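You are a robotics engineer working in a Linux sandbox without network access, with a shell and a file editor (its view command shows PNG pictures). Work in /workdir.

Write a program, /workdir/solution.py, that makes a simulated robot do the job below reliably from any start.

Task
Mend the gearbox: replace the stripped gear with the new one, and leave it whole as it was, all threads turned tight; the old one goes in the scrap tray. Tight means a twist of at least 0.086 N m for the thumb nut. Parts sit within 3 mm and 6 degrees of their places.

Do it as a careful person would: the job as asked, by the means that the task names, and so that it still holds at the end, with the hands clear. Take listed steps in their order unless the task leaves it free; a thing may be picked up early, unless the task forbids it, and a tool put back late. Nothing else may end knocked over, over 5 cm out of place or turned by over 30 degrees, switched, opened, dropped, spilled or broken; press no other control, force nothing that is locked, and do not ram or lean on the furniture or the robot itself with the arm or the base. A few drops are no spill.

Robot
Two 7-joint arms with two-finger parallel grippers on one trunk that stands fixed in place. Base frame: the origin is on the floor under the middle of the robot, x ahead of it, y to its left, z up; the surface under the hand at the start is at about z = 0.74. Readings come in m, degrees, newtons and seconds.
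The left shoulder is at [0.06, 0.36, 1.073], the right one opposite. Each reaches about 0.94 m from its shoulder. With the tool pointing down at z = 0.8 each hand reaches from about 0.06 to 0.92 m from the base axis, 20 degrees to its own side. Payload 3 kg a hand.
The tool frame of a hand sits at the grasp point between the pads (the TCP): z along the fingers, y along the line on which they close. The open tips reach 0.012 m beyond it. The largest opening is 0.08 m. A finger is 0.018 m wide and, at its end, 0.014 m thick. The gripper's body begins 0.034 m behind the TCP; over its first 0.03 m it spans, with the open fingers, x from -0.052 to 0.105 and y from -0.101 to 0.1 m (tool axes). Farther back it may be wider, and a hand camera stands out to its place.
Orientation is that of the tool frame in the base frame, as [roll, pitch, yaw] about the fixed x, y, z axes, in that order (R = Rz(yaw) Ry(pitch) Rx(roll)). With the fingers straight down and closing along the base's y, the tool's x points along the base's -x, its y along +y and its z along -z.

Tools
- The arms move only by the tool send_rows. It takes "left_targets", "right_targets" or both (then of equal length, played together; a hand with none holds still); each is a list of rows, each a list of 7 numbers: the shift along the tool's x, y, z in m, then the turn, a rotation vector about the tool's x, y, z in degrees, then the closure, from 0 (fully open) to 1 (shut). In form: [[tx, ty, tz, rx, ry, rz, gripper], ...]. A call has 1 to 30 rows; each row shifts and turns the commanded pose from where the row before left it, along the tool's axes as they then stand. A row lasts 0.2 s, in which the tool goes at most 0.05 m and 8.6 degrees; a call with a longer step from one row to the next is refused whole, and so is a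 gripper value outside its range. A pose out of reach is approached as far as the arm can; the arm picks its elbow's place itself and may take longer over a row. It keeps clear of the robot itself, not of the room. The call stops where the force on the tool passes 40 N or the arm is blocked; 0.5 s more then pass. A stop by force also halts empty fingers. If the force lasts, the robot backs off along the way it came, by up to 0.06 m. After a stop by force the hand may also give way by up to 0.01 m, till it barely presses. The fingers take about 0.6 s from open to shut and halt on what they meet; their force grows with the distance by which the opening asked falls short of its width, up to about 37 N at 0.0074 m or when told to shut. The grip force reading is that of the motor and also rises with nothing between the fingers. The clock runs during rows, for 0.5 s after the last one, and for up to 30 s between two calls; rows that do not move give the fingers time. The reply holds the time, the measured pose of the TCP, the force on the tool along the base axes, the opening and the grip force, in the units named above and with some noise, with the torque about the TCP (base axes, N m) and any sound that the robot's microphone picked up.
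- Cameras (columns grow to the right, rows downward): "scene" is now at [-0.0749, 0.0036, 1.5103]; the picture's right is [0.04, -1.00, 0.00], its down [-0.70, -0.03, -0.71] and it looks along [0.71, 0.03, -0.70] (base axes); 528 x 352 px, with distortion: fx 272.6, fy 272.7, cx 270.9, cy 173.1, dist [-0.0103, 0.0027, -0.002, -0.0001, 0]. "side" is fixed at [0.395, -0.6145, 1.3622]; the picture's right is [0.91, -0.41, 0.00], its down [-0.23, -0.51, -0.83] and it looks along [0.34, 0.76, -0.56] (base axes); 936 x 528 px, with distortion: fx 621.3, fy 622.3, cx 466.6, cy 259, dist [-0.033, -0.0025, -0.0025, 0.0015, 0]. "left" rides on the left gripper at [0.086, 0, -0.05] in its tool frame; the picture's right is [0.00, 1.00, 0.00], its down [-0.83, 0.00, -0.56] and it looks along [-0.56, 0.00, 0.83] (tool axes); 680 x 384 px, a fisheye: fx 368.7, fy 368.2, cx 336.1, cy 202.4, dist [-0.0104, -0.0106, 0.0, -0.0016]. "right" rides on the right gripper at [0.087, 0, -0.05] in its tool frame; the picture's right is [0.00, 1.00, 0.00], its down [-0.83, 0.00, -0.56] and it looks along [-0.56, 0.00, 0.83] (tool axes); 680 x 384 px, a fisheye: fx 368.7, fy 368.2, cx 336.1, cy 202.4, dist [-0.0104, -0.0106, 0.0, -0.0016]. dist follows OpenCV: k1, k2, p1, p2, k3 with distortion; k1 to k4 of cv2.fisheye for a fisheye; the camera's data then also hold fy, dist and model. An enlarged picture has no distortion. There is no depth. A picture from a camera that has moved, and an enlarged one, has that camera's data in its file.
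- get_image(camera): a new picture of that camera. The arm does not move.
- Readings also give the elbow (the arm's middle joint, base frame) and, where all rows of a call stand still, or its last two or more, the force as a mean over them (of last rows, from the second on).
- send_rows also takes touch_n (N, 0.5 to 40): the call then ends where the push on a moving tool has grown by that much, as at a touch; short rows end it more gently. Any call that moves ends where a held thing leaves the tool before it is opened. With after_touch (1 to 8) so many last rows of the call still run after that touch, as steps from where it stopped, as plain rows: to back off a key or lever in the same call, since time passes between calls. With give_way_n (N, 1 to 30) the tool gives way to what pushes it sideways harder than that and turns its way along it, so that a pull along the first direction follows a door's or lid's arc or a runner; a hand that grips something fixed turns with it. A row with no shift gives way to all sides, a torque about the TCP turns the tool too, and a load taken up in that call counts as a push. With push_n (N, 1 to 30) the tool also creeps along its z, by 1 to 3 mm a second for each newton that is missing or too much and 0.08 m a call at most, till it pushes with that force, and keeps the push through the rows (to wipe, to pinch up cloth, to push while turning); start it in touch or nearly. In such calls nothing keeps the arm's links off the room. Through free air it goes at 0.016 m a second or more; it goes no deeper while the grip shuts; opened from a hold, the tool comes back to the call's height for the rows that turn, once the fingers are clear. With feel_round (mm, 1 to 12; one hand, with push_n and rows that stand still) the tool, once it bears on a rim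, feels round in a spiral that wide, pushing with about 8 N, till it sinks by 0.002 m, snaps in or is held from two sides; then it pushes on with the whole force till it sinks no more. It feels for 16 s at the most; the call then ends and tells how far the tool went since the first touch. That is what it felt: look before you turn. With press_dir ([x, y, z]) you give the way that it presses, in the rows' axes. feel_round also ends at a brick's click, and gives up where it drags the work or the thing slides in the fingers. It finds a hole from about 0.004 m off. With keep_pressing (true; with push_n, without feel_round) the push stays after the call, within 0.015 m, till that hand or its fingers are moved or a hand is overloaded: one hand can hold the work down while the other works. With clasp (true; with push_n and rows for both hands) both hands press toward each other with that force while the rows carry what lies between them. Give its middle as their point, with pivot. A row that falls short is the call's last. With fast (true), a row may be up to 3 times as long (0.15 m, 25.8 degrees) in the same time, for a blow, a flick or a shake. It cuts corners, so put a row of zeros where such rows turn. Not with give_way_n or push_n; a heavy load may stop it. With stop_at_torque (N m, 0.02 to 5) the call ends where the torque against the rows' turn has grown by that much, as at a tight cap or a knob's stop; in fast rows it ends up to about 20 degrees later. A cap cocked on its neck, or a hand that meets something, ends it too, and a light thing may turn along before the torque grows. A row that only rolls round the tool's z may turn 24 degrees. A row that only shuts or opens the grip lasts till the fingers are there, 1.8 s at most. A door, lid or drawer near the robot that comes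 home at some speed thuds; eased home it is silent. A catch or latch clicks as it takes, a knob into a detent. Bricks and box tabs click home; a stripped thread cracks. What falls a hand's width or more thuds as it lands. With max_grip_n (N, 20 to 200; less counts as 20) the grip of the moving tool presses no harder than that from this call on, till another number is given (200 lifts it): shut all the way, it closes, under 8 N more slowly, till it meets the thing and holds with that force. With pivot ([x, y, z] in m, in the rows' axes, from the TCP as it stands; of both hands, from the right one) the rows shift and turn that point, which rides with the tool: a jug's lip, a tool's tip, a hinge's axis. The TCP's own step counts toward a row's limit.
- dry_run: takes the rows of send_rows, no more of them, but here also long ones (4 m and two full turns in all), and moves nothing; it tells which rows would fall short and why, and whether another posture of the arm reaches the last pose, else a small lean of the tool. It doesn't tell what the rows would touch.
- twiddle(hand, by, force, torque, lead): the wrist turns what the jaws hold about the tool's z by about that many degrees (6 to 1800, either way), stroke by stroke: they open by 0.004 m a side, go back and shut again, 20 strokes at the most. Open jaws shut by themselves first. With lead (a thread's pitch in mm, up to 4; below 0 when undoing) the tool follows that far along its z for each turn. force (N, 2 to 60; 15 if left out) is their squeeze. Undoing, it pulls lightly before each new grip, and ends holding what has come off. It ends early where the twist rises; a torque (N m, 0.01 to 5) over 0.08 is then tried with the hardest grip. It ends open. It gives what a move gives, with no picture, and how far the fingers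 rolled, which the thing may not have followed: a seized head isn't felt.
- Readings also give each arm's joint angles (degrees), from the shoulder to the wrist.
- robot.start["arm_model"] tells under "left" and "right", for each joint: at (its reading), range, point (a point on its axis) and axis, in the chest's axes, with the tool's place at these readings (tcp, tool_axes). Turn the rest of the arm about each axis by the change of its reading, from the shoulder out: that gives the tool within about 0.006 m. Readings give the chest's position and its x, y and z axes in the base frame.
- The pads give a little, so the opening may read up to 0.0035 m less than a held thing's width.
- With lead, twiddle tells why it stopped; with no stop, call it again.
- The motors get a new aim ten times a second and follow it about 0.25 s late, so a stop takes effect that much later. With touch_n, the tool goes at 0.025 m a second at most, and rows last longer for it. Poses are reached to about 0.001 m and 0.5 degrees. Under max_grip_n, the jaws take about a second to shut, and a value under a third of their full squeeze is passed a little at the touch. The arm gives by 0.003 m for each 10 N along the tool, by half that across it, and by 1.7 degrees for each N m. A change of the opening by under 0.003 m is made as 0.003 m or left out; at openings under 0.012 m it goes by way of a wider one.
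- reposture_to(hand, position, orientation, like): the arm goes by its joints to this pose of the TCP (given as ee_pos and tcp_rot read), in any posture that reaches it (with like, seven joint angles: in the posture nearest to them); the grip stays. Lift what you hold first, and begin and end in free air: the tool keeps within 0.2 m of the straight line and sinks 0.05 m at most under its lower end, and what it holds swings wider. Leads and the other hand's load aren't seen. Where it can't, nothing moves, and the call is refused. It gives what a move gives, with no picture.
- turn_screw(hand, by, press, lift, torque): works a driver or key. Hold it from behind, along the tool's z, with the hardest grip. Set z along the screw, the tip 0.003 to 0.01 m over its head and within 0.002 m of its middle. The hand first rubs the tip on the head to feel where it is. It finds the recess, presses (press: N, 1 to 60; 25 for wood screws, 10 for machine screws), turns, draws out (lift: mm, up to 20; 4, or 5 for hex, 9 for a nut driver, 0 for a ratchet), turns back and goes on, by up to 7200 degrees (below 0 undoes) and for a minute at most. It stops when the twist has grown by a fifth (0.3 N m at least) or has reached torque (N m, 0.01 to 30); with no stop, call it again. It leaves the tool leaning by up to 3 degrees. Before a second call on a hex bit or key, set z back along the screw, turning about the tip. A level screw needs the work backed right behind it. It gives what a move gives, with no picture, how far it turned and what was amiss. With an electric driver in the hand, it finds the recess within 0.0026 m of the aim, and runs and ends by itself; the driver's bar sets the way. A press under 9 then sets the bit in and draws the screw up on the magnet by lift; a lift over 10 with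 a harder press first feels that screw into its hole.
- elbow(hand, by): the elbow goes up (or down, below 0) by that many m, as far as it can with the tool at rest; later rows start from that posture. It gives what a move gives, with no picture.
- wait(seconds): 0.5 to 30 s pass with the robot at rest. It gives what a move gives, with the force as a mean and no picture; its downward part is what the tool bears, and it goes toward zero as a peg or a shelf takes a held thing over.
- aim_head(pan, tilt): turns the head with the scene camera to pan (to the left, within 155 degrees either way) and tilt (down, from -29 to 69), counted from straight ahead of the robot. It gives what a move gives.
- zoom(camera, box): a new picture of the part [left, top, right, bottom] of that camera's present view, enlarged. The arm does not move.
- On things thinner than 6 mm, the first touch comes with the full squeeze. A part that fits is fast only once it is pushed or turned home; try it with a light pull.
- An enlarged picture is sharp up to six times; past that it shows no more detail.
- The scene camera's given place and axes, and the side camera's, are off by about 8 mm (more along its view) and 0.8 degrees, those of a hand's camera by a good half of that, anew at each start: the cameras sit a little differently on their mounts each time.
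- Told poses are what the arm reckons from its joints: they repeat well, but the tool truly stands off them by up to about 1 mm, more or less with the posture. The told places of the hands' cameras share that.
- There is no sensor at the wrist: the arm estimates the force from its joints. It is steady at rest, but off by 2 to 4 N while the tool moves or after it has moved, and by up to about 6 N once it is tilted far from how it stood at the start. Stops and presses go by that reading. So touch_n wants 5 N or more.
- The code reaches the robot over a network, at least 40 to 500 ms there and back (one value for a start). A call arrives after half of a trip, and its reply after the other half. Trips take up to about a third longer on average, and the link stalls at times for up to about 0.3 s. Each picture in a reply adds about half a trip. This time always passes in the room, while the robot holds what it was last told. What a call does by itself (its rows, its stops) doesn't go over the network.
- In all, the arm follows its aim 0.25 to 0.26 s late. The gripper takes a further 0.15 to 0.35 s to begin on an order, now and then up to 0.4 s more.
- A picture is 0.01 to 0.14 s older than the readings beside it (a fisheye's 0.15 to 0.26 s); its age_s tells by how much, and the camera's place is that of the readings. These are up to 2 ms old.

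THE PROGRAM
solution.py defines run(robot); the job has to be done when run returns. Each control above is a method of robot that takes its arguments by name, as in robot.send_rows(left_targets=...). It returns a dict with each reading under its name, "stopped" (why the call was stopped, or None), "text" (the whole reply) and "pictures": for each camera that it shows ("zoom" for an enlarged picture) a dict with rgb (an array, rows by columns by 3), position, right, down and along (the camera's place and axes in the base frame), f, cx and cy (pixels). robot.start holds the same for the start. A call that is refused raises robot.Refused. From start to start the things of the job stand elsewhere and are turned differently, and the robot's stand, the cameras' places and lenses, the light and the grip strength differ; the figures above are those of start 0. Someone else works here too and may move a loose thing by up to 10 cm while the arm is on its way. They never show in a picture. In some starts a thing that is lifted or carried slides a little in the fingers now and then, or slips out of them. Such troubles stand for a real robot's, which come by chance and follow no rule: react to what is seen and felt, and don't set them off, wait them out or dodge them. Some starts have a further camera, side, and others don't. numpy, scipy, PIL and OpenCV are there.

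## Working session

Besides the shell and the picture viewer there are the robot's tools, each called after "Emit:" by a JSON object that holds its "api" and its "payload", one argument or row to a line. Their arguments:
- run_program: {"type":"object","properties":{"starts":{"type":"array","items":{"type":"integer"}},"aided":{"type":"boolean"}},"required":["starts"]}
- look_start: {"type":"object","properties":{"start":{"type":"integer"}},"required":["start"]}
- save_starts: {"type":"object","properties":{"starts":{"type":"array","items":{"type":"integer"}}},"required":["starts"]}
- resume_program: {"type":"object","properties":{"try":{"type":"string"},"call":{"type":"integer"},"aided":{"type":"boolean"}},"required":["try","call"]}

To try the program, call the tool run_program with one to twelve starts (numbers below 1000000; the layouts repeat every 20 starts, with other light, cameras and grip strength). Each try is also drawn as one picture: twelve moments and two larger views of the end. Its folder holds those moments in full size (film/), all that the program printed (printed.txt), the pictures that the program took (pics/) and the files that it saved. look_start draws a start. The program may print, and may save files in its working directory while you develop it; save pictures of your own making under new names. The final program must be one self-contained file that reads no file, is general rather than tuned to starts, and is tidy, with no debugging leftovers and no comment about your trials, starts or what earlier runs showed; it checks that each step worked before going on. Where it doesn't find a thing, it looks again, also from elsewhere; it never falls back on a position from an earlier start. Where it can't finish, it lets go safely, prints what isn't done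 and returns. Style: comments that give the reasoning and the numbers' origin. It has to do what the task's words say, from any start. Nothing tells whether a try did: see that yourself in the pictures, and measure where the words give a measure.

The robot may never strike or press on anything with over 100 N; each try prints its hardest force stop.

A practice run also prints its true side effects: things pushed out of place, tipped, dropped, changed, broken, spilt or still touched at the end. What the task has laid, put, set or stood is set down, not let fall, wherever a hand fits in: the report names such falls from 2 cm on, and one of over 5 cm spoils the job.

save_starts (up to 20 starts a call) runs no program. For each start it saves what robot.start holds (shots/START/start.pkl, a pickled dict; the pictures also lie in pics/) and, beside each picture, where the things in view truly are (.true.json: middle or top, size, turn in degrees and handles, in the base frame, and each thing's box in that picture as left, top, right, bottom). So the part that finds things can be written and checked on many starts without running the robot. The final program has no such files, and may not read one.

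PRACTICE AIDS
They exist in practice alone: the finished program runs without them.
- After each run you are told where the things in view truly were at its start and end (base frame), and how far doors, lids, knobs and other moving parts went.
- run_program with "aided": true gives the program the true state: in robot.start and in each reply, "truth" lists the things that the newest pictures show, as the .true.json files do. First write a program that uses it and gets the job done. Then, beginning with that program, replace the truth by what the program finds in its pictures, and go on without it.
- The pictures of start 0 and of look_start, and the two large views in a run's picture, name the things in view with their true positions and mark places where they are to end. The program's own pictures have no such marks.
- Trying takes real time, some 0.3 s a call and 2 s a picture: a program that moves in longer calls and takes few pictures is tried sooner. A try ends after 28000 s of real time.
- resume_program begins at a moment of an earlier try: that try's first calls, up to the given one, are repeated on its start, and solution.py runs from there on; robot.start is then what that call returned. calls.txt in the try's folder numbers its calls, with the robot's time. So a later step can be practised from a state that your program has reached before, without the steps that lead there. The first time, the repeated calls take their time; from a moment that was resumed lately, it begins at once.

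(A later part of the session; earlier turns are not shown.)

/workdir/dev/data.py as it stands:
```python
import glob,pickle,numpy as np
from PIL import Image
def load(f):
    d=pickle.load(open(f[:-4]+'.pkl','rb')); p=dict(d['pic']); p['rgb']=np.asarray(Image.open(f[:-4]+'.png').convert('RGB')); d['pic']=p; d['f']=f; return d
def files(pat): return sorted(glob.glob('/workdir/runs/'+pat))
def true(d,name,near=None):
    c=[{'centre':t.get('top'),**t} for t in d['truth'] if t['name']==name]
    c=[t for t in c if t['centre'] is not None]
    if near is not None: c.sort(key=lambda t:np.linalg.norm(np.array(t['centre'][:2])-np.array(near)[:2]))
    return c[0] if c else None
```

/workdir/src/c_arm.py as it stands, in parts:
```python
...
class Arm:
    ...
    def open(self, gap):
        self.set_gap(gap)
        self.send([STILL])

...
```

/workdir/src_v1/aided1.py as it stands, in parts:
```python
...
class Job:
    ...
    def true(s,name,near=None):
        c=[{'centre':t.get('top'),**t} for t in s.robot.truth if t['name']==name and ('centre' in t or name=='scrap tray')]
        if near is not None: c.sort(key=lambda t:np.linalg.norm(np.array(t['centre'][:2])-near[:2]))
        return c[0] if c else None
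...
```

```bash
cd /workdir && sed -n 1,330p src/d_job.py
```

```text
# The job


class Job:
    def __init__(self, robot):
        readings = dict(robot.start)
        self.arms = [Arm(robot, readings, name) for name in ("right", "left")]
        self.arm = None                 # the one at work; the other waits aside
        self.grip = None                # how it holds its part
        self.table = TABLE_Z
        self.head_error = np.zeros(3)
        self.box = self.leaflet = None  # poses of the gearbox and of the leaflet's foot behind it
        self.tray = None
        self.survey = None              # the table as it was at first
        self.scrapped = False           # the stripped gear was last set down in the tray
        self.nuts = [Part("thumb nut", NUT), Part("thumb nut", NUT)]
        self.cover = Part("cover", COVER)
        self.spacer = Part("spacer", SPACER)
        self.output = Part("output gear", OUTPUT)
        self.old = Part("stripped gear", OLD)
        self.new = Part("new gear", NEW)
        self.parts = [*self.nuts, self.cover, self.spacer, self.output, self.old, self.new]

    # Getting about

    @property
    def ceiling(self):
        """The height at which to cross; a cover that is held askew may hang far down."""
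        askew = self.arm.held is self.cover and not self.grip.plain
        return self.table + TRAVEL + 0.09 * askew

    def rise(self):
        if self.arm.aim[2] < self.ceiling - 0.003:
            self.arm.move(raised(self.arm.aim, self.ceiling))

    def travel(self, xy, z, yaw, lean=0.0):
        """Go up, across over everything, and down."""
        self.rise()
        heights = [z] if z >= self.ceiling else [self.ceiling, z]
        self.arm.move(*(raised(xy, height) for height in heights), yaw=yaw, lean=lean)

    def retire(self):
        """Take the arm at work aside, out of the other's way and of the head camera's view."""
        if self.arm:
            self.rise()
            self.arm.rest()
            self.arm = None

    def switch(self, arm):
        if arm is not self.arm:
            self.retire()
            self.arm = arm

    def use(self, place, goal=None):
        """Choose the arm for a place: one that also reaches the goal, by preference the one at work."""
        def cost(arm):
            beyond = 0 if goal is None else arm.shortfall(goal)
            return (100 * arm.shortfall(place) + (beyond > 0) + beyond
                    + 0.1 * (arm is not self.arm) + 0.01 * arm.stretch(place))
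        self.switch(min(self.arms, key=cost))

    def work_yaw(self):
        """The yaw in the wrist's mid-range at which the fingers close across the gearbox."""
        return nearest(self.box.heading, self.arm.middle_yaw(self.box.middle), 180)

    def on_box(self, along, across, height):
        return raised(self.box.middle + self.box.axes @ [along, across, 0], self.table + height)

    def from_box(self, place):
        """The distance from the line between the studs."""
        along, across = ((place - self.box.middle) @ self.box.axes).T[:2]
        return np.hypot(np.maximum(np.abs(along) - STUD_SPAN, 0), across).T

    def from_leaflet(self, place):
        return (self.leaflet.middle - place)[..., :2] @ self.leaflet.axes[:2, 0]

    # Looking

    def head_views(self):
        """The table ahead, then to either side."""
        self.retire()
        for pan in (0, 25, -25):
            self.arms[0].call("aim_head", pan=pan, tilt=48)
            # The middle half of the picture spans the metre of table that the arms reach.
            reply = self.arms[0].call("zoom", camera="scene", box=[128, 85, 400, 267])
            yield View(reply["pictures"]["zoom"], self.head_error)

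    def look(self, target, half, height=LOOK):
        """Two views of the target from opposite sides, so that the camera's errors cancel."""
        arm, place = self.arm, target.copy()
        if self.leaflet:    # the turning hand needs 0.11 all round, of which the leaflet's lean gives 0.08
            place -= max(0, 0.035 - self.from_leaflet(place)) * self.leaflet.axes[:, 0]
        stretch = arm.stretch(place)
        xy = arm.shoulder + (place[:2] - arm.shoulder) * np.clip(stretch, NEAR, REACH) / stretch
        first, second = sorted(arm.middle_yaw(xy) + np.array([-90, 90]),
                               key=lambda yaw: abs(yaw - arm.aim_angles()[0]))
        self.travel(xy, target[2] + height, first)
        arm.must([STILL])   # a picture may be 0.26 s old
        views = [arm.view(target, half)]
        arm.must(arm.roll(second) + [STILL])
        return views + [arm.view(target, half)]

    def overview(self, place):
        """Maps of the table round a place, from high above it."""
        self.use(place)
        return [Survey(view, self.table + 0.008) for view in self.look(raised(place, self.table), 0.2, 0.28)]

    def fit_both(self, views, kind, xy, floor, taken):
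        """Fit a standing part in each view by itself, and make one pose of the two."""
        a, b = (fit_standing(view, kind, xy, floor, taken) for view in views)
        score = min(a.score, b.score)
        if score < kind.doubt[0] or a.upright != b.upright:
            return Pose(None)
        middle = (a.middle + b.middle) / 2
        if self.arm.camera_error is None:   # at a known height, the views differ by twice that error
            self.arm.camera_error = views[0].hand_axes.T @ (b.middle - middle)
        else:
            crossed, miss = crossing(views, [a.middle, b.middle])
            if miss > 0.003:
                return Pose(None)
            if abs(crossed[2] - middle[2]) > 0.003:     # the crossing's height is good to 2 mm
                middle = crossed
        return Pose(middle, turned((a.heading + nearest(b.heading, a.heading, 180)) / 2, a.tilt), score)

    def recognise(self, views, part, xy, floor):
        """The part's pose near xy and about that floor, or None."""
        kind, (least, sure) = part.kind, part.kind.doubt
        taken = [other.pose.middle for other in self.parts if other.pose and other is not part
                 and (other.kind is kind or other.kind.toothed and kind.toothed)]
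        poses = [self.fit_both(views, kind, xy, floor, taken)]
        low = floor < self.table + 0.04
        if poses[0].score < sure and self.box:
            # It may lie any way up: on the table, in the tray, or anywhere on the gearbox.
            floors = self.table + (np.array([0, 0.005]) if low else np.arange(0.062, STUD_TOP + 0.003, 0.004))
            poses.append(fit_tumbled(views, kind, xy, floors, taken))
            if low and max(pose.score for pose in poses) < least and kind is not COVER:
                # The gearbox may hide it from one side.
                single = [fit_tumbled([view], kind, xy, [floor], taken) for view in views]
                poses += [pose for pose in single if pose.score > sure - 0.03]
        pose = max(poses, key=lambda pose: pose.score)
        if pose.score < least:
            return None
        if kind is SPACER and pose.tilt > 90:   # it is the same at both ends
            pose = pose.flipped()
        if kind is COVER and pose.axes[:, 0] @ part.pose.axes[:, 0] < 0:    # so is the cover, but
            pose.axes = pose.axes * [-1, -1, 1]                             # it goes back as it was
        return pose

    def inspect(self, part, xy, floor, again=True):
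        """Look closely for the part near xy, at about that height. Return whether it is there."""
        views = self.look(raised(xy, floor + part.kind.height), SPAN + part.kind.radius + 0.005)
        pose = self.recognise(views, part, xy, floor)
        if not pose:
            return False
        part.pose, part.fallen = pose, False
        if again and (distance(pose.middle, xy) > 0.015 or abs(part.foot - floor) > 0.015):
            return self.inspect(part, pose.middle, part.foot, again=False)
        return True

    def places_for(self, part):
        """Places at which to look for a part, at the height of its floor; the likeliest first."""
        last = (part.pose or self.box).middle
        # Things that were there from the start, and the other nut, only look like it.
        known = [xy for xy, _ in self.survey.candidates(part.kind) if part.pose]
        known += [other.pose.middle for other in self.parts
                  if other.pose and other is not part and other.kind is part.kind]

        def by_distance(places):
            return sorted(places, key=lambda place: distance(place, last))

        def likely(surveys):
            found = [(distance(xy, last) - 0.3 * clear, raised(xy, self.table)) for survey in surveys
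                     for xy, clear in survey.candidates(part.kind)
                     if min(arm.shortfall(xy) for arm in self.arms) < 0.05 and self.from_box(xy) > 0.02
                     and self.from_leaflet(xy) > 0 and all(distance(xy, other) > 0.02 for other in known)]
            return [place for _, place in sorted(found, key=lambda item: item[0])[:4]]

        on_top = by_distance(self.on_box(along, 0, 0.085) for along in (-0.03, 0.03))
        if part.pose:
            if not part.fallen:
                yield raised(last, part.foot)
            elif self.from_box(last) > 0.04:
                yield raised(last, self.table)
            if self.from_box(last) < 0.07:
                yield from on_top
            yield from likely(self.overview(last))
        else:
            yield from likely([self.survey])
        yield from likely(self.overview(self.box.middle + [0.09, 0, 0]))    # hidden from the head
        for view in self.head_views():
            yield from likely([Survey(view, self.table + 0.008)])
        yield from on_top
        yield from by_distance(self.on_box(along, across, 0) for along in (-0.09, 0, 0.09)
                               for across in (-0.05, 0.05))

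    def locate(self, part, goal=None):
        """Find the part's pose, with the arm that is to carry it to the goal."""
        for _ in range(2):
            tried = []
            for place in self.places_for(part):
                if all(math.dist(place, other) > 0.02 for other in tried):
                    tried.append(place)
                    self.use(place, goal)
                    if self.inspect(part, place, place[2]):
                        if self.arm.shortfall(part.pose.middle):
                            self.use(part.pose.middle, goal)
                        return
        raise Stuck(f"the {part.name} is nowhere to be seen")

    def find_gearbox(self):
        """Find the nuts, and on them measure the errors of all three cameras."""
        for view in self.head_views():
            seen = Survey(view, self.table + NUT.seat + 0.009).nuts_on_cover()
            if seen and self.inspect_nuts(seen):
                break
        else:
            raise Stuck("no gearbox is to be seen")
        a, b = (nut.pose.middle for nut in self.nuts)
        self.box = Pose((a + b) / 2, turned(bearing(b - a)))
        self.head_error[:2] = (self.box.middle - np.mean(seen, 0))[:2]
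        view.eye += self.head_error
        self.survey = Survey(view, self.table + 0.008)
        self.tray = self.survey.tray()
        self.leaflet = self.survey.leaflet(raised(self.box.middle, self.table))
        # The fingertips have to work 2.5 mm over the cover, so its height is felt.
        self.travel(self.box.middle, self.ceiling, self.work_yaw())
        higher = self.feel_top(self.cover, self.box.middle, 0.02)
        self.table += higher
        for arm in self.arms:
            if arm.camera_error is not None:
                arm.camera_error[0] -= higher * 0.087 / (LOOK + 0.05)   # the parallax of that height
        for part in self.parts:
            self.mark_seat(part, (part.pose or self.box).middle)

    def inspect_nuts(self, seen):
        """The farther arm looks at one nut, then the nearer arm at both."""
        far, near = sorted(self.arms, key=lambda arm: -arm.stretch(np.mean(seen, 0)))
        pairs = sorted(zip(self.nuts, seen), key=lambda pair: far.stretch(pair[1]))
        for arm, (nut, xy) in ((far, pairs[0]), (near, pairs[0]), (near, pairs[1])):
            self.switch(arm)
            if not self.inspect(nut, xy, self.table + NUT.seat) and arm is near:
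                return False
        return abs(distance(*(nut.pose.middle for nut in self.nuts)) - 2 * STUD_SPAN) < 0.004

    def mark_seat(self, part, xy):
        part.seat = Pose(raised(xy, self.table + part.kind.seat + part.kind.height / 2), self.box.axes)
        if part is not self.new:
            part.pose = part.seat

    def find_tray(self):
        """See the tray from where the hand is, which is about over its last known place."""
        view = self.arm.view(raised(self.tray, self.table), 0.2)
        self.tray = Survey(view, self.table + 0.015).tray()
        if self.tray is None:
            raise Setback("the scrap tray is not where it was")

    # Choosing a grip

    def blocks(self, part):
        """What stands round a part, as blocks."""
        blocks = [(self.on_box(0, 0, (low + high) / 2), self.box.axes, [length, width, (high - low) / 2])
                  for length, width, low, high in ((0.075, 0.04, 0, 0.006),         # base plate
                                                   (0.054, 0.012, 0, 0.06),         # legs and motor
                                                   (0.062, 0.028, 0.06, COVER.seat))]   # housing
        blocks += [(raised(other.seat.middle, self.table), np.eye(3), [0.003, 0.003, other.kind.entry])
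                   for other in (*self.nuts, self.output, self.old)]                # studs, shafts
        for other in self.parts:
            if other.pose and other is not part:
                blocks += other.blocks()
        if self.tray is not None and distance(self.tray, part.pose.middle) > 0.05:
            blocks.append((raised(self.tray, self.table), np.eye(3), [0.06, 0.06, 0.022]))
        leaning = self.leaflet.axes @ turned(0, 27)
        return blocks + [(self.leaflet.middle + 0.1 * leaning[:, 0], leaning, [0.1, 0.3, 0.3])]

    def cover_grips(self, part):
        """Across the width, which the fingers then level; anywhere along it, if need be."""
        pose, middle = part.pose, self.arm.middle_yaw(part.pose.middle)
        if abs(pose.axes[2, 1]) > 0.7:
            return      # it lies on its side
        level = Pose(pose.middle, turned(pose.heading, math.degrees(math.atan2(-pose.axes[2, 0], pose.axes[2, 2]))))
        for turn, along, up, lean in product((0, 180), (0, -0.025, 0.025, -0.048, 0.048), (0.009, -0.009), LEANS):
            # Turn 0 leaves it the same way round on the gearbox.
            yaw = nearest(pose.heading + self.work_yaw() - self.box.heading + turn, middle)
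            grip = Grip(COVER, level if not pose.upright or pose.tilt > 2 else Pose(pose.middle, turned(pose.heading)),
                        pose.middle + level.axes @ [along, 0, up], yaw, lean, COVER.width, 0.024)
            yield grip, 0.02 * (turn > 0 and grip.plain) + 0.1 * abs(along) - 0.2 * (grip.place - pose.middle)[2]

    def grips(self, part):
        """Ways to take a round part as it lies, each with a cost for its drawbacks."""
        kind, pose, arm = part.kind, part.pose, self.arm
        middle, toward = arm.middle_yaw(pose.middle), bearing(pose.axes[:, 2])
        yaws = [nearest(toward, middle), nearest(toward + 180, middle), *np.arange(middle - 135, middle + 136, 15)]
        low, high, radius, _ = max(kind.drums, key=lambda drum: drum[2])
        for yaw, lean in product(yaws, LEANS):
            if pose.tilt < 25:  # by the hub
                place = pose.middle + (kind.grip - kind.height / 2) * pose.axes[:, 2]
                yield (Grip(kind, pose, place + (hand_depth(lean) - TIP) * UP, yaw, lean, kind.width),
                       0.00002 * abs(yaw - middle - 15 * arm.side))
                continue
            # Tipped: across the widest drum and square to the axis, so that leaning the hand
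            # turns the axis up. A grip askew only serves to get the part into the open.
            centre = pose.middle + (low + high - kind.height) / 2 * pose.axes[:, 2]
            axes = tool_axes(yaw, lean)
            for aside in (-0.005, 0, 0.005):    # where on the pads' width it comes to lie
                place = centre - aside * axes[:, 0]
                back = max(0, part.foot + 0.0015 + hand_depth(lean) - place[2]) / -axes[2, 2]
                yield (Grip(kind, pose, place - back * axes[:, 2], yaw, lean, 2 * radius),
                       0.03 * abs(axes[:, 1] @ pose.axes[:, 2]) + 3 * max(0, back - 0.008))

    def choose_grip(self, part):
        """The best grip that has not failed before, and how near the hand comes to anything."""
        arm, blocks, options = self.arm, self.blocks(part), []
        if part is self.cover:
            blocks += part.blocks()
        for grip, cost in self.cover_grips(part) if part is self.cover else self.grips(part):
            # The wrist, 0.21 up the hand, has to be within reach, and bends outward by 35 degrees.
            wrist = grip.place - 0.21 * tool_axes(grip.yaw, grip.lean)[:, 2]
            cost += 10 * (max(0, arm.shortfall(wrist) - 0.01) + (abs(grip.yaw - arm.middle_yaw(wrist)) > 139)
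                          + max(0, arm.stretch(wrist) - arm.stretch(grip.place) - 0.12)
                          + max(0, self.table + hand_depth(grip.lean) - grip.place[2]))
            cost += 0.2 * sum(math.dist(grip.place, failed.place) < 0.01
                              and abs(nearest(grip.yaw - failed.yaw, 0, 180)) < 25 for failed in part.failed_grips)
            if part.pose.upright:
                cost += 0.008 * (not grip.plain) + 0.0002 * abs(grip.lean)
            else:
                cost += 0.4 * grip.release()[1]
            options += [(cost, grip), (cost + 0.015, replace(grip, play=0.008))]
            if grip.lean:
```

```bash
cd /workdir && sed -n 330,640p src/d_job.py
```

```text
            if grip.lean:
                options += [(cost + 0.01, replace(grip, slanted=True))]
        best = (math.inf, None, -1)
        for cost, grip in sorted(options, key=lambda option: option[0]):
            if cost > best[0]:
                break
            room = gaps(grip.sweep(), blocks)
            cost += 20 * np.maximum(0.006 - room, 0).sum()
            if cost < best[0]:
                best = (cost, grip, room.min())
        return best[1:]

    # Taking and leaving

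    def pick(self, part):
        """Take the part, which has just been located, and lift it."""
        arm, kind = self.arm, part.kind
        if part.on_axis:
            standing = Pose(part.pose.middle, self.box.axes)
            self.grip = Grip(kind, standing, standing.middle + (kind.grip - kind.height / 2) * UP,
                             self.work_yaw(), 0, kind.width)
        else:
            self.grip, room = self.choose_grip(part)
            if kind is COVER and room < 0 and (not self.grip or part.foot < self.table + 0.04):
                self.drag_cover()
                raise Setback("the cover had to be pulled clear first")
        if part.on_axis and kind is NUT:
            self.unscrew(part)
        else:
            self.close_on(part, self.grip)
        self.rise()

    def close_on(self, part, grip):
        arm, start = self.arm, grip.place + 0.05 * grip.way_out
        arm.set_gap(grip.width + grip.play)
        self.travel(start, max(start[2], self.ceiling), grip.yaw, grip.lean)
        part.failed_grips.append(grip)
        if arm.feel(start, 12):
            raise Setback(f"the hand does not get to the {part.name}")
        arm.feel(grip.place)
        slack = 0.002 if part.pose.upright else 0.4 * grip.width
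        if math.dist(arm.pos, grip.place) > 0.005 or not arm.take(part, grip.width - slack, grip.width + 0.003):
            arm.open(grip.width + grip.play)
            arm.move(start)
            raise Setback(f"the fingers missed the {part.name}")
        part.failed_grips.pop()
        if grip.slanted:
            arm.move(start)

    def drag_cover(self):
        """With a fingertip, pull the cover into the open, or from its side over onto its rim."""
        arm, pose, blocks = self.arm, self.cover.pose, self.blocks(self.cover)
        shifts = np.linspace(0, 0.08, 5)[:, None, None]
        edges = pose.middle + np.vstack([outline(0.01, z, COVER.stretch)[0] for z in (-0.017, 0.017)]) @ pose.axes.T
        on_side = abs(pose.axes[2, 1]) > 0.7

        def drawback(way):
            end = pose.middle + 0.08 * way
            return (np.maximum(-gaps(edges + shifts[1:] * way, blocks), 0).sum() + arm.shortfall(end)
                    - 0.1 * min(self.from_box(end), 0.16) + 0.004 * on_side * (way @ pose.axes[:, 2]))

        way = min((raised(unit(angle), 0) for angle in range(0, 360, 15)), key=drawback)
        place = pose.middle + 0.01 * way + (0.017 + TIP) * UP
        yaw = max(arm.middle_yaw(place) + np.arange(-135, 136, 15), key=lambda yaw: gaps(
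            place + shifts * way + hand_outline(0) @ tool_axes(yaw).T, blocks).min())
        arm.set_gap(0)
        self.travel(place, self.ceiling, yaw)
        arm.feel(raised(place, self.table + TIP))
        arm.send(arm.path([arm.aim + 0.08 * way], 0.005), push_n=6)
        self.cover.pose, self.cover.fallen = Pose(arm.pos, pose.axes), True

    def set_down(self, xy, floor, yaw):
        """Stand the held part down by touch, as upright as the hand can turn it."""
        arm, grip, part = self.arm, self.grip, self.arm.held
        lean = 0 if grip.plain else grip.release()[0]
        held = grip.held(yaw, lean)
        xy, z = xy[:2] - held.middle[:2], floor + max(grip.height(lean), hand_depth(lean))
        self.travel(xy, z + 0.035, yaw, lean)
        arm.feel(raised(xy, z - 0.008), expected=z)
        if grip.plain and arm.pos[2] > z + 0.011:   # it slides in the fingers by less than that
            self.survey.bare[distance(self.survey.places, xy) < part.kind.radius] = False
            raise Setback(f"something is in the way of the {part.name}")
        part.pose = Pose(raised(arm.pos + held.middle, floor + part.kind.depth(held.axes)), held.axes)
        part.fallen = not held.upright
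        arm.open(arm.opening + 0.016)
        self.rise()

    def free_spot(self, part, room, least=NEAR, most=REACH):
        """A place on the bare table in front, near the gearbox and if possible for both arms."""
        places = self.survey.places
        clear = ndimage.distance_transform_edt(self.survey.bare) * Survey.CELL
        for other in self.parts:
            if other.pose and other is not part:
                clear = np.minimum(clear, distance(places, other.pose.middle) - other.kind.radius)
        if self.tray is not None:
            clear = np.minimum(clear, distance(places, self.tray) - 0.07)
        # The gripper's body, 0.1 to either side, must stay off the housing.
        stretch = self.arm.stretch(places)
        usable = ((self.from_box(places) > 0.15) & (places[..., 0] < self.box.middle[0] - 0.05)
                  & (places[..., 0] > 0.33) & (stretch > least + 0.03) & (stretch < most - 0.015))
        farther = np.max([arm.stretch(places) for arm in self.arms], 0)
        cost = (distance(places, self.box.middle) + 20 * np.maximum(room - clear, 0)
                + 3 * np.maximum(farther - REACH + 0.015, 0))
        return places[usable][cost[usable].argmin()]

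    def park(self):
        """Leave the held part on the table."""
        arm, grip, part = self.arm, self.grip, self.arm.held
        if grip.plain:
            self.set_down(self.free_spot(part, part.kind.radius + 0.04), self.table, self.work_yaw())
            return
        # The hand leans toward the shoulder: its wrist is then up to 0.17 nearer than the part,
        # and 0.1 farther when it comes back to turn the part some more.
        xy = self.free_spot(part, 0.13, NEAR + 0.12, REACH - 0.09)
        away = bearing(xy[:2] - arm.shoulder)
        self.set_down(xy, self.table, away + 180 * arm.side * (grip.release()[0] > 0))

    def feel_top(self, part, xy, margin):
        """Press on a part in its place. Return how much higher it is than it should be."""
        arm, top = self.arm, self.table + part.kind.seat + part.kind.height + TIP
        arm.move(raised(xy, top + margin))
        arm.open(0.0095)    # astride the shafts and studs, yet on the narrowest hub
        arm.feel(raised(xy, top - margin), expected=top)
        height = arm.pos[2] - top
        self.rise()
        return height

    # Nuts

    def stroke(self, sense, force):
        """Let go of the nut, roll back, grip, and turn it down (1) or up (-1) along its thread."""
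        arm, rows = self.arm, STROKE // 24
        start = arm.middle_yaw(arm.aim) + sense * STROKE / 2
        arm.set_gap(0.028)
        arm.must([STILL, *arm.roll(start), [*STILL, 1]]
                 + [[0, 0, sense * PITCH * 24 / 360, 0, 0, sense * 24]] * rows, max_grip_n=force)
        if abs(arm.opening - NUT.width) > 0.003:
            raise Setback("the fingers missed the thumb nut")

    def unscrew(self, nut):
        """Turn the nut until it follows a light pull, and hold it."""
        arm, xy, z = self.arm, nut.pose.middle, self.table + NUT.seat + NUT.grip
        arm.set_gap(0.032)
        self.travel(xy, z + 0.025, self.grip.yaw)
        if arm.feel(raised(xy, z)):
            raise Setback("the fingers do not get round the thumb nut")
        needed = math.ceil(THREAD / PITCH * 360 / STROKE)
        for count in range(1, needed + 8):
            # A light grip centres itself best, but the first stroke has to break the nut loose.
            self.stroke(-1, 20 if 1 < count < needed else GRIP_N)
            if count >= needed:
                if not arm.send(arm.path([arm.aim + 0.006 * UP], 0.003), touch_n=9):
                    arm.held, arm.held_width = nut, arm.opening
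                    return
                arm.open(0.028)
                arm.move(raised(arm.aim, z + THREAD))
        raise Setback("the thumb nut does not come off")

    def screw(self):
        """Run the nut, which rests on the start of its thread, down and make it tight."""
        arm, xy, z = self.arm, self.arm.pos, self.table + NUT.seat + NUT.grip
        arm.must([[0, 0, 0, 0, 0, 20]] * 6, push_n=5)   # pressed on, so that the thread catches
        arm.open(0.028)
        arm.move(raised(xy, z + THREAD))
        for _ in range(int(THREAD / PITCH * 360 / STROKE) - 1):
            self.stroke(1, 20)
        arm.open(0.028)
        arm.must(arm.roll(arm.middle_yaw(xy)))
        # The last turn is left to twiddle, which measures the twist. It is tight once the torque
        # is reached again with hardly any further turn.
        for _ in range(8):
            arm.move(raised(xy, z))
            reply = arm.call("twiddle", hand=arm.name, by=360, force=15, lead=PITCH * 1000, torque=TIGHT_NM)
            arm.resync()
            arm.set_gap(arm.opening)
            if "torque asked" in (reply["stopped"] or "") and abs(reply["fingers rolled"]) < 30:
                return
        raise Setback("the thumb nut does not get tight")

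    # The steps. Each returns whether it is done, and otherwise is called again.

    def find_shafts(self, spacer):
        """The spacer marks the output shaft, 0.021 from the middle; the idler's is 0.009 beyond it."""
        self.use(self.box.middle)
        if not self.inspect(spacer, self.box.middle, self.table + SPACER.seat, again=False):
            raise Setback("the spacer is not to be seen in the gearbox")
        side = np.sign((spacer.pose.middle - self.box.middle) @ self.box.axes[:, 0])
        for part, along in ((spacer, 0.021), (self.output, 0.021), (self.old, -0.009), (self.new, -0.009)):
            self.mark_seat(part, self.on_box(side * along, 0, 0))
        return True

    def take_off(self, part):
        untouched = part.pose is part.seat
        self.locate(part)
        if untouched and part.on_axis and part is not self.cover:
            part.seat = Pose(raised(part.pose.middle, part.seat.middle[2]), self.box.axes)
        if part.foot > self.table + 0.02 or self.from_box(part.pose.middle) < 0.1:
            self.pick(part)     # one that has fallen clear of the gearbox may wait where it is
            self.park()
        return True

    def scrap(self, part):
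        if self.tray is None:
            self.tray = next((tray for view in self.head_views()
                              if (tray := Survey(view, self.table + 0.015).tray()) is not None), None)
        if self.tray is None:
            raise Setback("the scrap tray is nowhere to be seen")
        self.locate(part, self.tray)
        # If it fell into the tray, it is set down there afresh, unless the fingers cannot get it.
        if distance(part.pose.middle, self.tray) < 0.07 and (self.scrapped or len(part.failed_grips) > 2):
            self.find_tray()
            if distance(part.pose.middle, self.tray) < 0.04 and part.foot < self.table + 0.012:
                return True
        self.scrapped = False
        self.pick(part)
        for _ in range(3):
            if self.arm.shortfall(self.tray) or not self.grip.plain:
                break
            self.travel(self.tray, self.ceiling, self.work_yaw())
            self.find_tray()
            if distance(self.tray, self.arm.pos) < 0.015:
                self.set_down(self.tray, self.table + 0.004, self.work_yaw())
                self.scrapped = True
                return False    # the next call sees whether it is in
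        self.park()
        return False

    def put_on(self, part):
        kind, seat = part.kind, part.seat.middle
        self.locate(part, seat)
        self.pick(part)
        arm = self.arm
        if not self.grip.plain or arm.shortfall(seat) > 0.01:
            self.park()     # to be taken afresh, or by the other arm
            return False
        home = self.table + kind.seat + kind.grip + THREAD * (kind is NUT)
        entry = self.table + kind.entry + kind.grip
        self.travel(seat, entry + 0.012, self.work_yaw())
        arm.feel(raised(seat, home - 0.004), expected=home)
        if arm.pos[2] > home + 0.002:
            arm.send([STILL] * 3, push_n=8, feel_round=4)
        if arm.pos[2] > home + 0.002 and kind.toothed:  # rock the teeth into mesh
            arm.send([[0, 0, 0, 0, 0, turn] for turn in [3] * 4 + [-3] * 4], push_n=8)
        if arm.pos[2] > entry - 0.0015:
            raise Setback(f"the {part.name} does not go on")
        part.pose = Pose(raised(arm.pos, seat[2]), self.box.axes)
        if kind is NUT:
            self.screw()
        else:
            arm.open(kind.width + 0.012)
        # The task allows 3 mm; the touch is good to about 1.
        return abs(self.feel_top(part, part.pose.middle, 0.012)) < 0.002

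    def free_hand(self):
        """After a setback: park what is held, or let go and rise."""
        if self.arm and self.arm.held:
            self.rise()
            self.park()
        elif self.arm and self.arm.aim[2] < self.ceiling - 0.003:
            self.arm.open(self.arm.opening + 0.008)
            self.rise()

    def persist(self, step, part):
        for _ in range(ROUNDS):
            try:
                self.free_hand()
                if step(part):
                    return
            except Setback as why:
                print(f"Setback: {why}.")
                self.arms[0].call("wait", seconds=2)    # for whatever has fallen to come to rest
        raise Stuck(f"gave up on the {part.name}")

    def mend(self):
        steps = [(self.take_off, "take off", part) for part in (*self.nuts, self.cover)]
        steps += [(self.find_shafts, "find", self.spacer)]
        steps += [(self.take_off, "take off", part) for part in (self.spacer, self.output)]
        steps += [(self.scrap, "scrap", self.old)]
        steps += [(self.put_on, "put on", part)
                  for part in (self.new, self.output, self.spacer, self.cover, *self.nuts)]
        steps += [(self.scrap, "check on", self.old)]
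        try:
            for arm in self.arms:
                arm.rest()
            self.find_gearbox()
            while steps:
                step, _, part = steps[0]
                self.persist(step, part)
                steps.pop(0)
            print("The gearbox is mended.")
        except (Setback, Stuck) as why:
            print(f"Stopped: {why}. Not done:", ", ".join(f"{verb} the {part.name}" for _, verb, part in steps))
        for _ in range(3):
            try:
                self.free_hand()
                self.retire()
                return
            except Setback as why:
                print(f"Setback: {why}.")


def run(robot):
    Job(robot).mend()
```

```bash
cd /workdir && cat dev/mock.py; cat dev/stress.py; cat dev/hook.py; cat dev/t12.py
```

```text
import sys,pickle; sys.path.insert(0,'dev')
from data import *
src=''.join(open('src/%s.py'%n).read() for n in('a_head','b_vision','c_arm','d_job')); exec(src)
class R:
    class Refused(Exception): pass
    def __init__(s,n):
        s.n=n; s.start=pickle.load(open('shots/%d/start.pkl'%n,'rb')); s.r=dict(s.start); s.calls=0
        s.P={h:np.array(s.r[h+'_ee_pos']) for h in('left','right')}; s.A={h:Rotation.from_euler('xyz',s.r[h+'_tcp_rot'],degrees=True).as_matrix() for h in s.P}
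        s.head=load(files('014_start%d/p002*.png'%n)[0]); s.w=0.0185
    def out(s,**k): s.calls+=1; return {**s.r,'stopped':None,**k}
    def send_rows(s,**k):
        h='left' if 'left_targets' in k else 'right'; rows=k[h+'_targets']; assert 1<=len(rows)<=30
        for r in rows:
            assert all(type(x) is float for x in r) and len(r)==7 and 0<=r[6]<=1,r
            assert np.linalg.norm(r[:3])<=.05 and (np.linalg.norm(r[3:6])<=8.6 or (r[3]==r[4]==0 and abs(r[5])<=24)),r
            s.P[h]=s.P[h]+s.A[h]@r[:3]; s.A[h]=s.A[h]@Rotation.from_rotvec(r[3:6],degrees=True).as_matrix()
        s.r[h+'_ee_pos']=s.P[h].tolist(); s.r[h+'_tcp_rot']=Rotation.from_matrix(s.A[h]).as_euler('xyz',degrees=True).tolist(); s.r[h+'_opening']=max(.08*(1-r[6]),s.w)
        return s.out()
    def aim_head(s,**k): return s.out()
    def wait(s,**k): return s.out()
    def twiddle(s,**k): return s.out(**{'stopped':'torque asked','fingers rolled':2})
    def zoom(s,camera,box): assert all(type(b) is int for b in box) and min(box)>=0 and box[2]<=680 and box[3]<=384,box; return s.out(pictures={'zoom':s.head['pic']})
def go(n,tip=None):
    r=R(n); j=Job(r); T={t['name']:t for t in r.head['truth'] if 'centre' in t}; c=np.array(T['gearbox cover']['centre'])
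    world={j.cover:Pose(c,90),j.spacer:Pose(c+[0,-.021,.008]),j.output:Pose(c+[0,-.021,-.0055]),j.old:Pose(c+[0,.009,-.01]),j.new:Pose(np.array(T['new gear']['centre']) if 'new gear' in T else c+[.074,.005,-.075])}
    def inspect(part,xy,floor,again=True):
        j.look(np.array([*xy[:2],floor+part.kind.height]),.06)
        if part not in world: world[part]=Pose(c+[0,.053*np.sign(xy[1]-c[1]),.023])
        if part.seat and tip and part.name==tip[0] and world[j.new].middle[2]>.8 and not hasattr(part,'x'): part.x=1; world[part]=Pose(np.array([*(c[:2]+tip[1]),.74+rest_height(part.kind,tip[3])]),tip[2],tip[3])
        j.arm.camera_error=np.zeros(3); part.pose=world[part]; return True
    j.inspect=inspect; j.find_tray=lambda:None
    def lower(z,expected=None): a=j.arm; a.send(a.path([[*a.aim[:2],expected or z]],.004)); return bool(expected)
    for a in j.arms: a.lower=lower
    pick,sd,seated=j.pick,j.set_down,j.seated
    def pk(p):
        r.w=p.kind.width if p.pose.upright else 2*p.kind.radius; pick(p); g=j.grip; print(' pick',p.name,j.arm.name,round(g.yaw),g.lean,end=';')
    def s2(xy,floor,yaw):
        p=j.arm.held; l,t=j.grip.best_release(); sd(xy,floor,yaw); ax=tool_axes(yaw,l)@j.grip.axis; t=0 if t<60 else 90
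        world[p]=Pose(np.array([*xy[:2],floor+rest_height(p.kind,t)]),bearing(ax) if t else p.pose.heading,t); print(' down',xy[:2].round(2),round(yaw),l,t)
    def s3(p,xy): world[p]=p.pose; return seated(p,xy)
    j.pick,j.set_down,j.seated=pk,s2,s3
    j.mend(); print('calls',r.calls)
go(5,('output gear',[-.05,-.095],20,144)); go(15,('thumb nut',[-.1,0],20,180))

# ---- stress: emulated slips and deliberate tipping
import random
_R=random.Random(); _S={'left':0}
_send=Arm.send
def _slip_send(s,rows,**k):
    plan=_S.get('plan')
    if s.held and plan and not k and len(rows)>1:
        plan['calls']-=1
        if plan['calls']<0:
            _S['plan']=None; part=s.held; cut=_R.randrange(0,len(rows)); gap=float(np.clip(1-(s.opening+0.012)/0.08,0,1))
            s.robot.note('STRESS slip',part.name,'row',cut,'of',len(rows),'from',s.pos)
            rows=[list(r[:6]) for r in rows]+[STILL]*6
            rows=[[*r,1 if i<cut or i>cut+2 else gap] for i,r in enumerate(rows)][:30]
    return _send(s,rows,**k)
Arm.send=_slip_send
_pick=Job.pick; _park=Job.park
def _spick(s,part):
    key=(id(part),part.on_axis if part is not s.new else 0); _S['plan']=None
    if key not in _S:
        _S[key]=1; u=_R.random()
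        if u<P_SLIP: _S['plan']={'calls':_R.choice([0,1,1])}
        elif u<P_SLIP+P_TIP and part.kind is not COVER and (part.on_axis or part is s.new): _S['tip']=part
    _pick(s,part)
    if _S.get('tip') is part:
        _S['tip']=None; arm=s.arm; xy=s.free_spot(part,0.13); mid=arm.middle_yaw(xy); yaw=mid+_R.uniform(-60,60); lean=55; h=_R.uniform(0.03,0.07)
        s.robot.note('STRESS tip',part.name,xy.round(3),round(yaw),round(h,3))
        s.travel(xy,s.table+h+0.015,yaw,lean); arm.open(0.06); s.rise(); part.pose,part.fallen=Pose(np.array([*xy[:2],s.table])),True
        raise Setback('tipped on purpose')
Job.pick=_spick
def experiment(job):
    global P_SLIP,P_TIP
    _R.seed(str(job.robot.start['left_ee_pos'])+SEED); P_SLIP,P_TIP=_R.choice(MODES)
    job.robot.note('STRESS mode',P_SLIP,P_TIP); job.mend()
SEED='a'; MODES=[(0.35,0.0),(0.0,0.6),(0.2,0.3)]


# ---- development hook (not in the final program)
import pickle, time, traceback, os
from PIL import Image
class Spy:
    def __init__(s, robot):
        s.r=robot; s.start=robot.start; s.Refused=robot.Refused; s.log=open('log.txt','w'); s.n=0; s.truth=robot.start.get('truth',[]); s.pics=[]; s.t=0; s.cap=1700
    def note(s,*a): print(*a,file=s.log,flush=True)
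    def __getattr__(s,name):
        f=getattr(s.r,name)
        def g(**k):
            try: o=f(**k)
            except s.Refused as e: s.note('REFUSED',name,e,k); raise
            if s.t>s.cap: raise TimeoutError('cap')
            s.n+=1; s.t=o.get('time_s',s.t)
            if 'truth' in o: s.truth=o['truth']
            if name=='zoom': s.pics.append((s.n,k['camera'],o['pictures']['zoom'])); s.pics=s.pics[-4:]; s.note('  #%d zoom'%s.n,k['camera'],k['box'])
            h=k.get('hand') or ('left' if 'left_targets' in k else 'right' if 'right_targets' in k else None)
            if h:
                extra=[l for l in o['text'].split('\n') if not l.startswith(('left_','right_','time_s','chest','head pan','stopped in row','right joints','left joints','stops so far'))]
                s.note('  #%d'%s.n,name[:4],h[0],len(k.get(h+'_targets',[])),{a:b for a,b in k.items() if 'targets' not in a and a!='hand'} or '','t',o.get('time_s'),o.get(h+'_ee_pos'),o.get(h+'_tcp_rot'),'F',o.get(h+'_contact_force'),'op',o.get(h+'_opening'),'J',[round(x) for x in o.get(h+'_joint angles',[])],'STOP '+o['stopped'] if o['stopped'] else '',' / '.join(extra))
            return o
        return g
def _fmt(p): return p and p.middle is not None and '%s h%.0f t%.0f s%.2f'%((p.middle*1000).round(1).tolist(),p.heading,p.tilt,p.score)
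_NAMES={'cover':'gearbox cover','spacer':'brass spacer'}
def _wrap(name):
    f=getattr(Job,name)
    def g(s,*a,**k):
        r=s.robot; part=next((x for x in a if isinstance(x,Part)),None)
        if name in('take_off','scrap','put_on'): r.note('STEP',name,part.name,'t',r.t,'call',r.n)
        t0=time.process_time()
        try: o=f(s,*a,**k)
        except Setback as e:
            if name in('take_off','scrap','put_on','free_hand'): r.note('EVENT setback in',name,e)
            raise
        if name=='inspect':
            T=[t for t in r.truth if t['name']==_NAMES.get(part.name,part.name) and 'centre' in t]; T.sort(key=lambda t:distance(t['centre'],part.pose.middle if o else a[1]))
            r.note('SEEN' if o else 'EVENT unseen',part.name,s.arm.name,'at',(a[1][:2]*1000).round(),round(a[2],3),_fmt(part.pose) if o else '','cpu %.1f'%(time.process_time()-t0),T and 'TRUE %s y%.0f tilt %s'%(T[0]['centre'],T[0]['yaw'],T[0]['tilt']) or '')
        if name=='look':
            s.k=getattr(s,'k',0)+1; tag='k%03d'%s.k
            for i,v in enumerate(o): Image.fromarray(v.rgb.astype(np.uint8)).save('%s_%d.png'%(tag,i))
            pickle.dump({'pics':[{q:w for q,w in p[2].items() if q!='rgb'} for p in r.pics[-2:]],'eyes':[v.eye for v in o],'axes':[v.hand_axes for v in o],'target':a[0],'half':a[1],'truth':r.truth,'table':s.table},open(tag+'.pkl','wb')); r.note('  LOOK',tag)
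        if name=='choose_grip': g=o[0]; r.note('GRIP',part.name,g and 'yaw %.0f lean %s at %s play %s slant %s release %s'%(g.yaw,g.lean,(g.place*1000).round(),g.play,int(g.slanted),g.release()[0]),'room %.1f cpu %.1f'%(o[1]*1000,time.process_time()-t0))
        if name=='drag_cover': r.note('DRAG',s.arm.pos)
        if name=='set_down' and not s.grip.plain: r.note('DOWN',s.arm.pos,s.grip.release())
        if name=='feel_top': r.note('FELT',part.name,round(o*1000,1))
        if name=='find_gearbox': r.note('BOX',_fmt(s.box),'table',s.table,'head',s.head_error.round(3),'tray',s.tray,'leaflet',_fmt(s.leaflet),[x.camera_error.round(4) for x in s.arms])
        return o
    setattr(Job,name,g)
for _n in('take_off','scrap','put_on','free_hand','inspect','look','choose_grip','feel_top','find_gearbox','drag_cover','set_down'): _wrap(_n)
def experiment(job): job.mend()
def run(robot):
    spy=Spy(robot); job=Job(spy)
    try: experiment(job)
    except Exception as e:
        spy.note(traceback.format_exc()); print('CRASH',repr(e)[:200])
exec(open('dev/vis.py').read())
import json,re
out=[]
for d in sorted(glob.glob('runs/017_start*'))+['runs/016_start0','runs/016_start5']:
    f=sorted(glob.glob(d+'/pics/*_zoom.json'))[0]; j=json.load(open(f)); j['rgb']=np.asarray(Image.open(f[:-4]+'png').convert('RGB'))
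    l=[x for x in open(d+'/log.txt') if x.startswith('BOX')][0]; box=np.array(eval(re.search(r'\[.*?\]',l).group(0)))/1000; err=np.array([float(x) for x in re.search(r'head \[(.*?)\]',l).group(1).split()])
    S=Survey(View(j,err),.748); t0=time.time(); L=S.leaflet(raised(box,.74))
    T=[t for g in glob.glob('shots/%s/pics/*.true.json'%d.split('start')[1]) for t in (lambda q:q if isinstance(q,list) else list(q.values())[0])(json.load(open(g))) if isinstance(t,dict) and t.get('name')=='gearbox leaflet']
    print(d[5:],round(L.heading),round(float(distance(L.middle,box)),3),'%.1fs'%(time.time()-t0),T and (T[0]['yaw']+90,round(float((np.array(T[0]['centre'])-L.middle)@L.axes[:,0]),3)))
    im=np.clip(S.rgb*140,0,255).astype(np.uint8); im[np.abs((S.places-L.middle)@L.axes[:,0])<.002]=(255,0,0); out.append(np.ascontiguousarray(im.transpose(1,0,2)[::-1,::-1][:230,170:-200]))
sheet(out,4)
```

```bash
cd /workdir && cat dev/vis.py && ls shots/ shots/0 shots/0/pics && python - <<'E'
import json,glob
f=glob.glob('shots/0/pics/*.true.json')[0]
q=json.load(open(f)); print(type(q), str(q)[:1500])
E
```

```text
import sys,time,dataclasses; sys.path.insert(0,'dev')
from data import *
exec(open('src/a_head.py').read()+open('src/b_vision.py').read())
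K={'thumb nut':NUT,'gearbox cover':COVER,'brass spacer':SPACER,'output gear':OUTPUT,'stripped gear':OLD,'new gear':NEW}
def tilt(p): return math.degrees(math.acos(np.clip(p.axes[2,2],-1,1)))
def fmt(p): return p and '%s h%.0f t%.0f s%.2f w%.0f'%((p.middle*1000).round().astype(int).tolist(),p.heading,tilt(p),p.score,p.weight)
def draw(v,k,p,size=440,label=''):
    im=(255*(v.rgb/255)**0.7).astype(np.uint8)
    if p is None: im=cv2.resize(im,(size,size)); cv2.putText(im,label+' none',(3,14),0,.5,(0,255,255)); return im
    e=part_edges(k,(v.eye-p.middle)@p.axes); c=v.project(p.middle); h=int(v.focal*(k.radius+0.016)/np.linalg.norm(v.eye-p.middle))
    s=size/(2*h); M=np.float32([[s,0,size/2-s*c[0]],[0,s,size/2-s*c[1]]]); im=cv2.warpAffine(im,M,(size,size))
    for i in range(len(e[0])):
        a=v.agreement(v.sharp,(e[0][i:i+1],e[1][i:i+1]),p.axes,p.middle[None])[0]
        q=M@[*v.project(p.middle+p.axes@e[0][i]),1]; cv2.circle(im,(int(q[0]),int(q[1])),1+(size>350),(0,255,0) if a>.5 else (255,255,0) if a>.1 else (255,0,255),-1)
    cv2.putText(im,'%s %.2f t%d h%d'%(label,p.score,tilt(p),p.heading),(3,14),0,.5,(0,255,255)); return im
def sheet(out,cols=4):
    out=out+[out[0]*0]*(-len(out)%cols); Image.fromarray(np.vstack([np.hstack(out[i:i+cols]) for i in range(0,len(out),cols)])).save('m.png')
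shots/:
0
1
10
11
12
13
14
15
16
17
18
19
2
3
4
5
6
7
8
9

shots/0:
pics
start.pkl

shots/0/pics:
000_left.json
000_left.png
000_left.true.json
000_right.json
000_right.png
000_right.true.json
000_scene.json
000_scene.png
000_scene.true.json
000_side.json
000_side.png
000_side.true.json
<class 'dict'> {'time_s': 0.0, 'things': [{'name': 'new gear', 'centre': [0.648, 0.153, 0.754], 'size': [0.037, 0.037, 0.028], 'yaw': 41.0, 'tilt': 0, 'foot_top_z': [0.74, 0.768], 'box': [399, 287, 425, 311]}, {'name': 'gearbox cover', 'centre': [0.692, 0.004, 0.829], 'size': [0.124, 0.056, 0.034], 'yaw': -90.0, 'tilt': 0, 'foot_top_z': [0.812, 0.846], 'box': [442, 268, 513, 345]}, {'name': 'thumb nut', 'centre': [0.692, 0.057, 0.852], 'size': [0.018, 0.018, 0.012], 'yaw': -90.0, 'tilt': 0, 'foot_top_z': [0.846, 0.858], 'box': [453, 264, 467, 277]}, {'name': 'thumb nut', 'centre': [0.692, -0.049, 0.852], 'size': [0.018, 0.018, 0.012], 'yaw': -90.0, 'tilt': 0, 'foot_top_z': [0.846, 0.858], 'box': [485, 306, 501, 320]}, {'name': 'scrap tray', 'top': [0.644, -0.179, 0.744], 'size': [0.09, 0.09], 'yaw': 100.0}, {'name': 'scrap tray', 'centre': [0.644, -0.179, 0.751], 'size': [0.1, 0.1, 0.022], 'yaw': -80.0, 'tilt': 0, 'foot_top_z': [0.74, 0.762], 'box': [450, 403, 559, 500]}, {'name': 'spot lamp', 'centre': [0.592, 0.49, 0.765], 'size': [0.022, 0.016, 0.032], 'yaw': -90.0, 'tilt': 0, 'foot_top_z': [0.749, 0.781], 'box': [321, 198, 331, 214]}, {'name': 'model jerry can', 'centre': [0.659, 0.494, 0.772], 'size': [0.035, 0.017, 0.047], 'yaw': -90.0, 'tilt': 0, 'foot_top_z': [0.749, 0.796], 'box': [351, 181, 365, 209]}, {'name': 'inner ring', 'centre': [0.68, -0.306, 0.753], 'size': [0.053, 0.053, 0.026], 'yaw': -90.0, 'tilt': 0, 'foot_top_z': [0.74, 0.766], 'box': [561, 494, 614, 536]}, {'name':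 '
```

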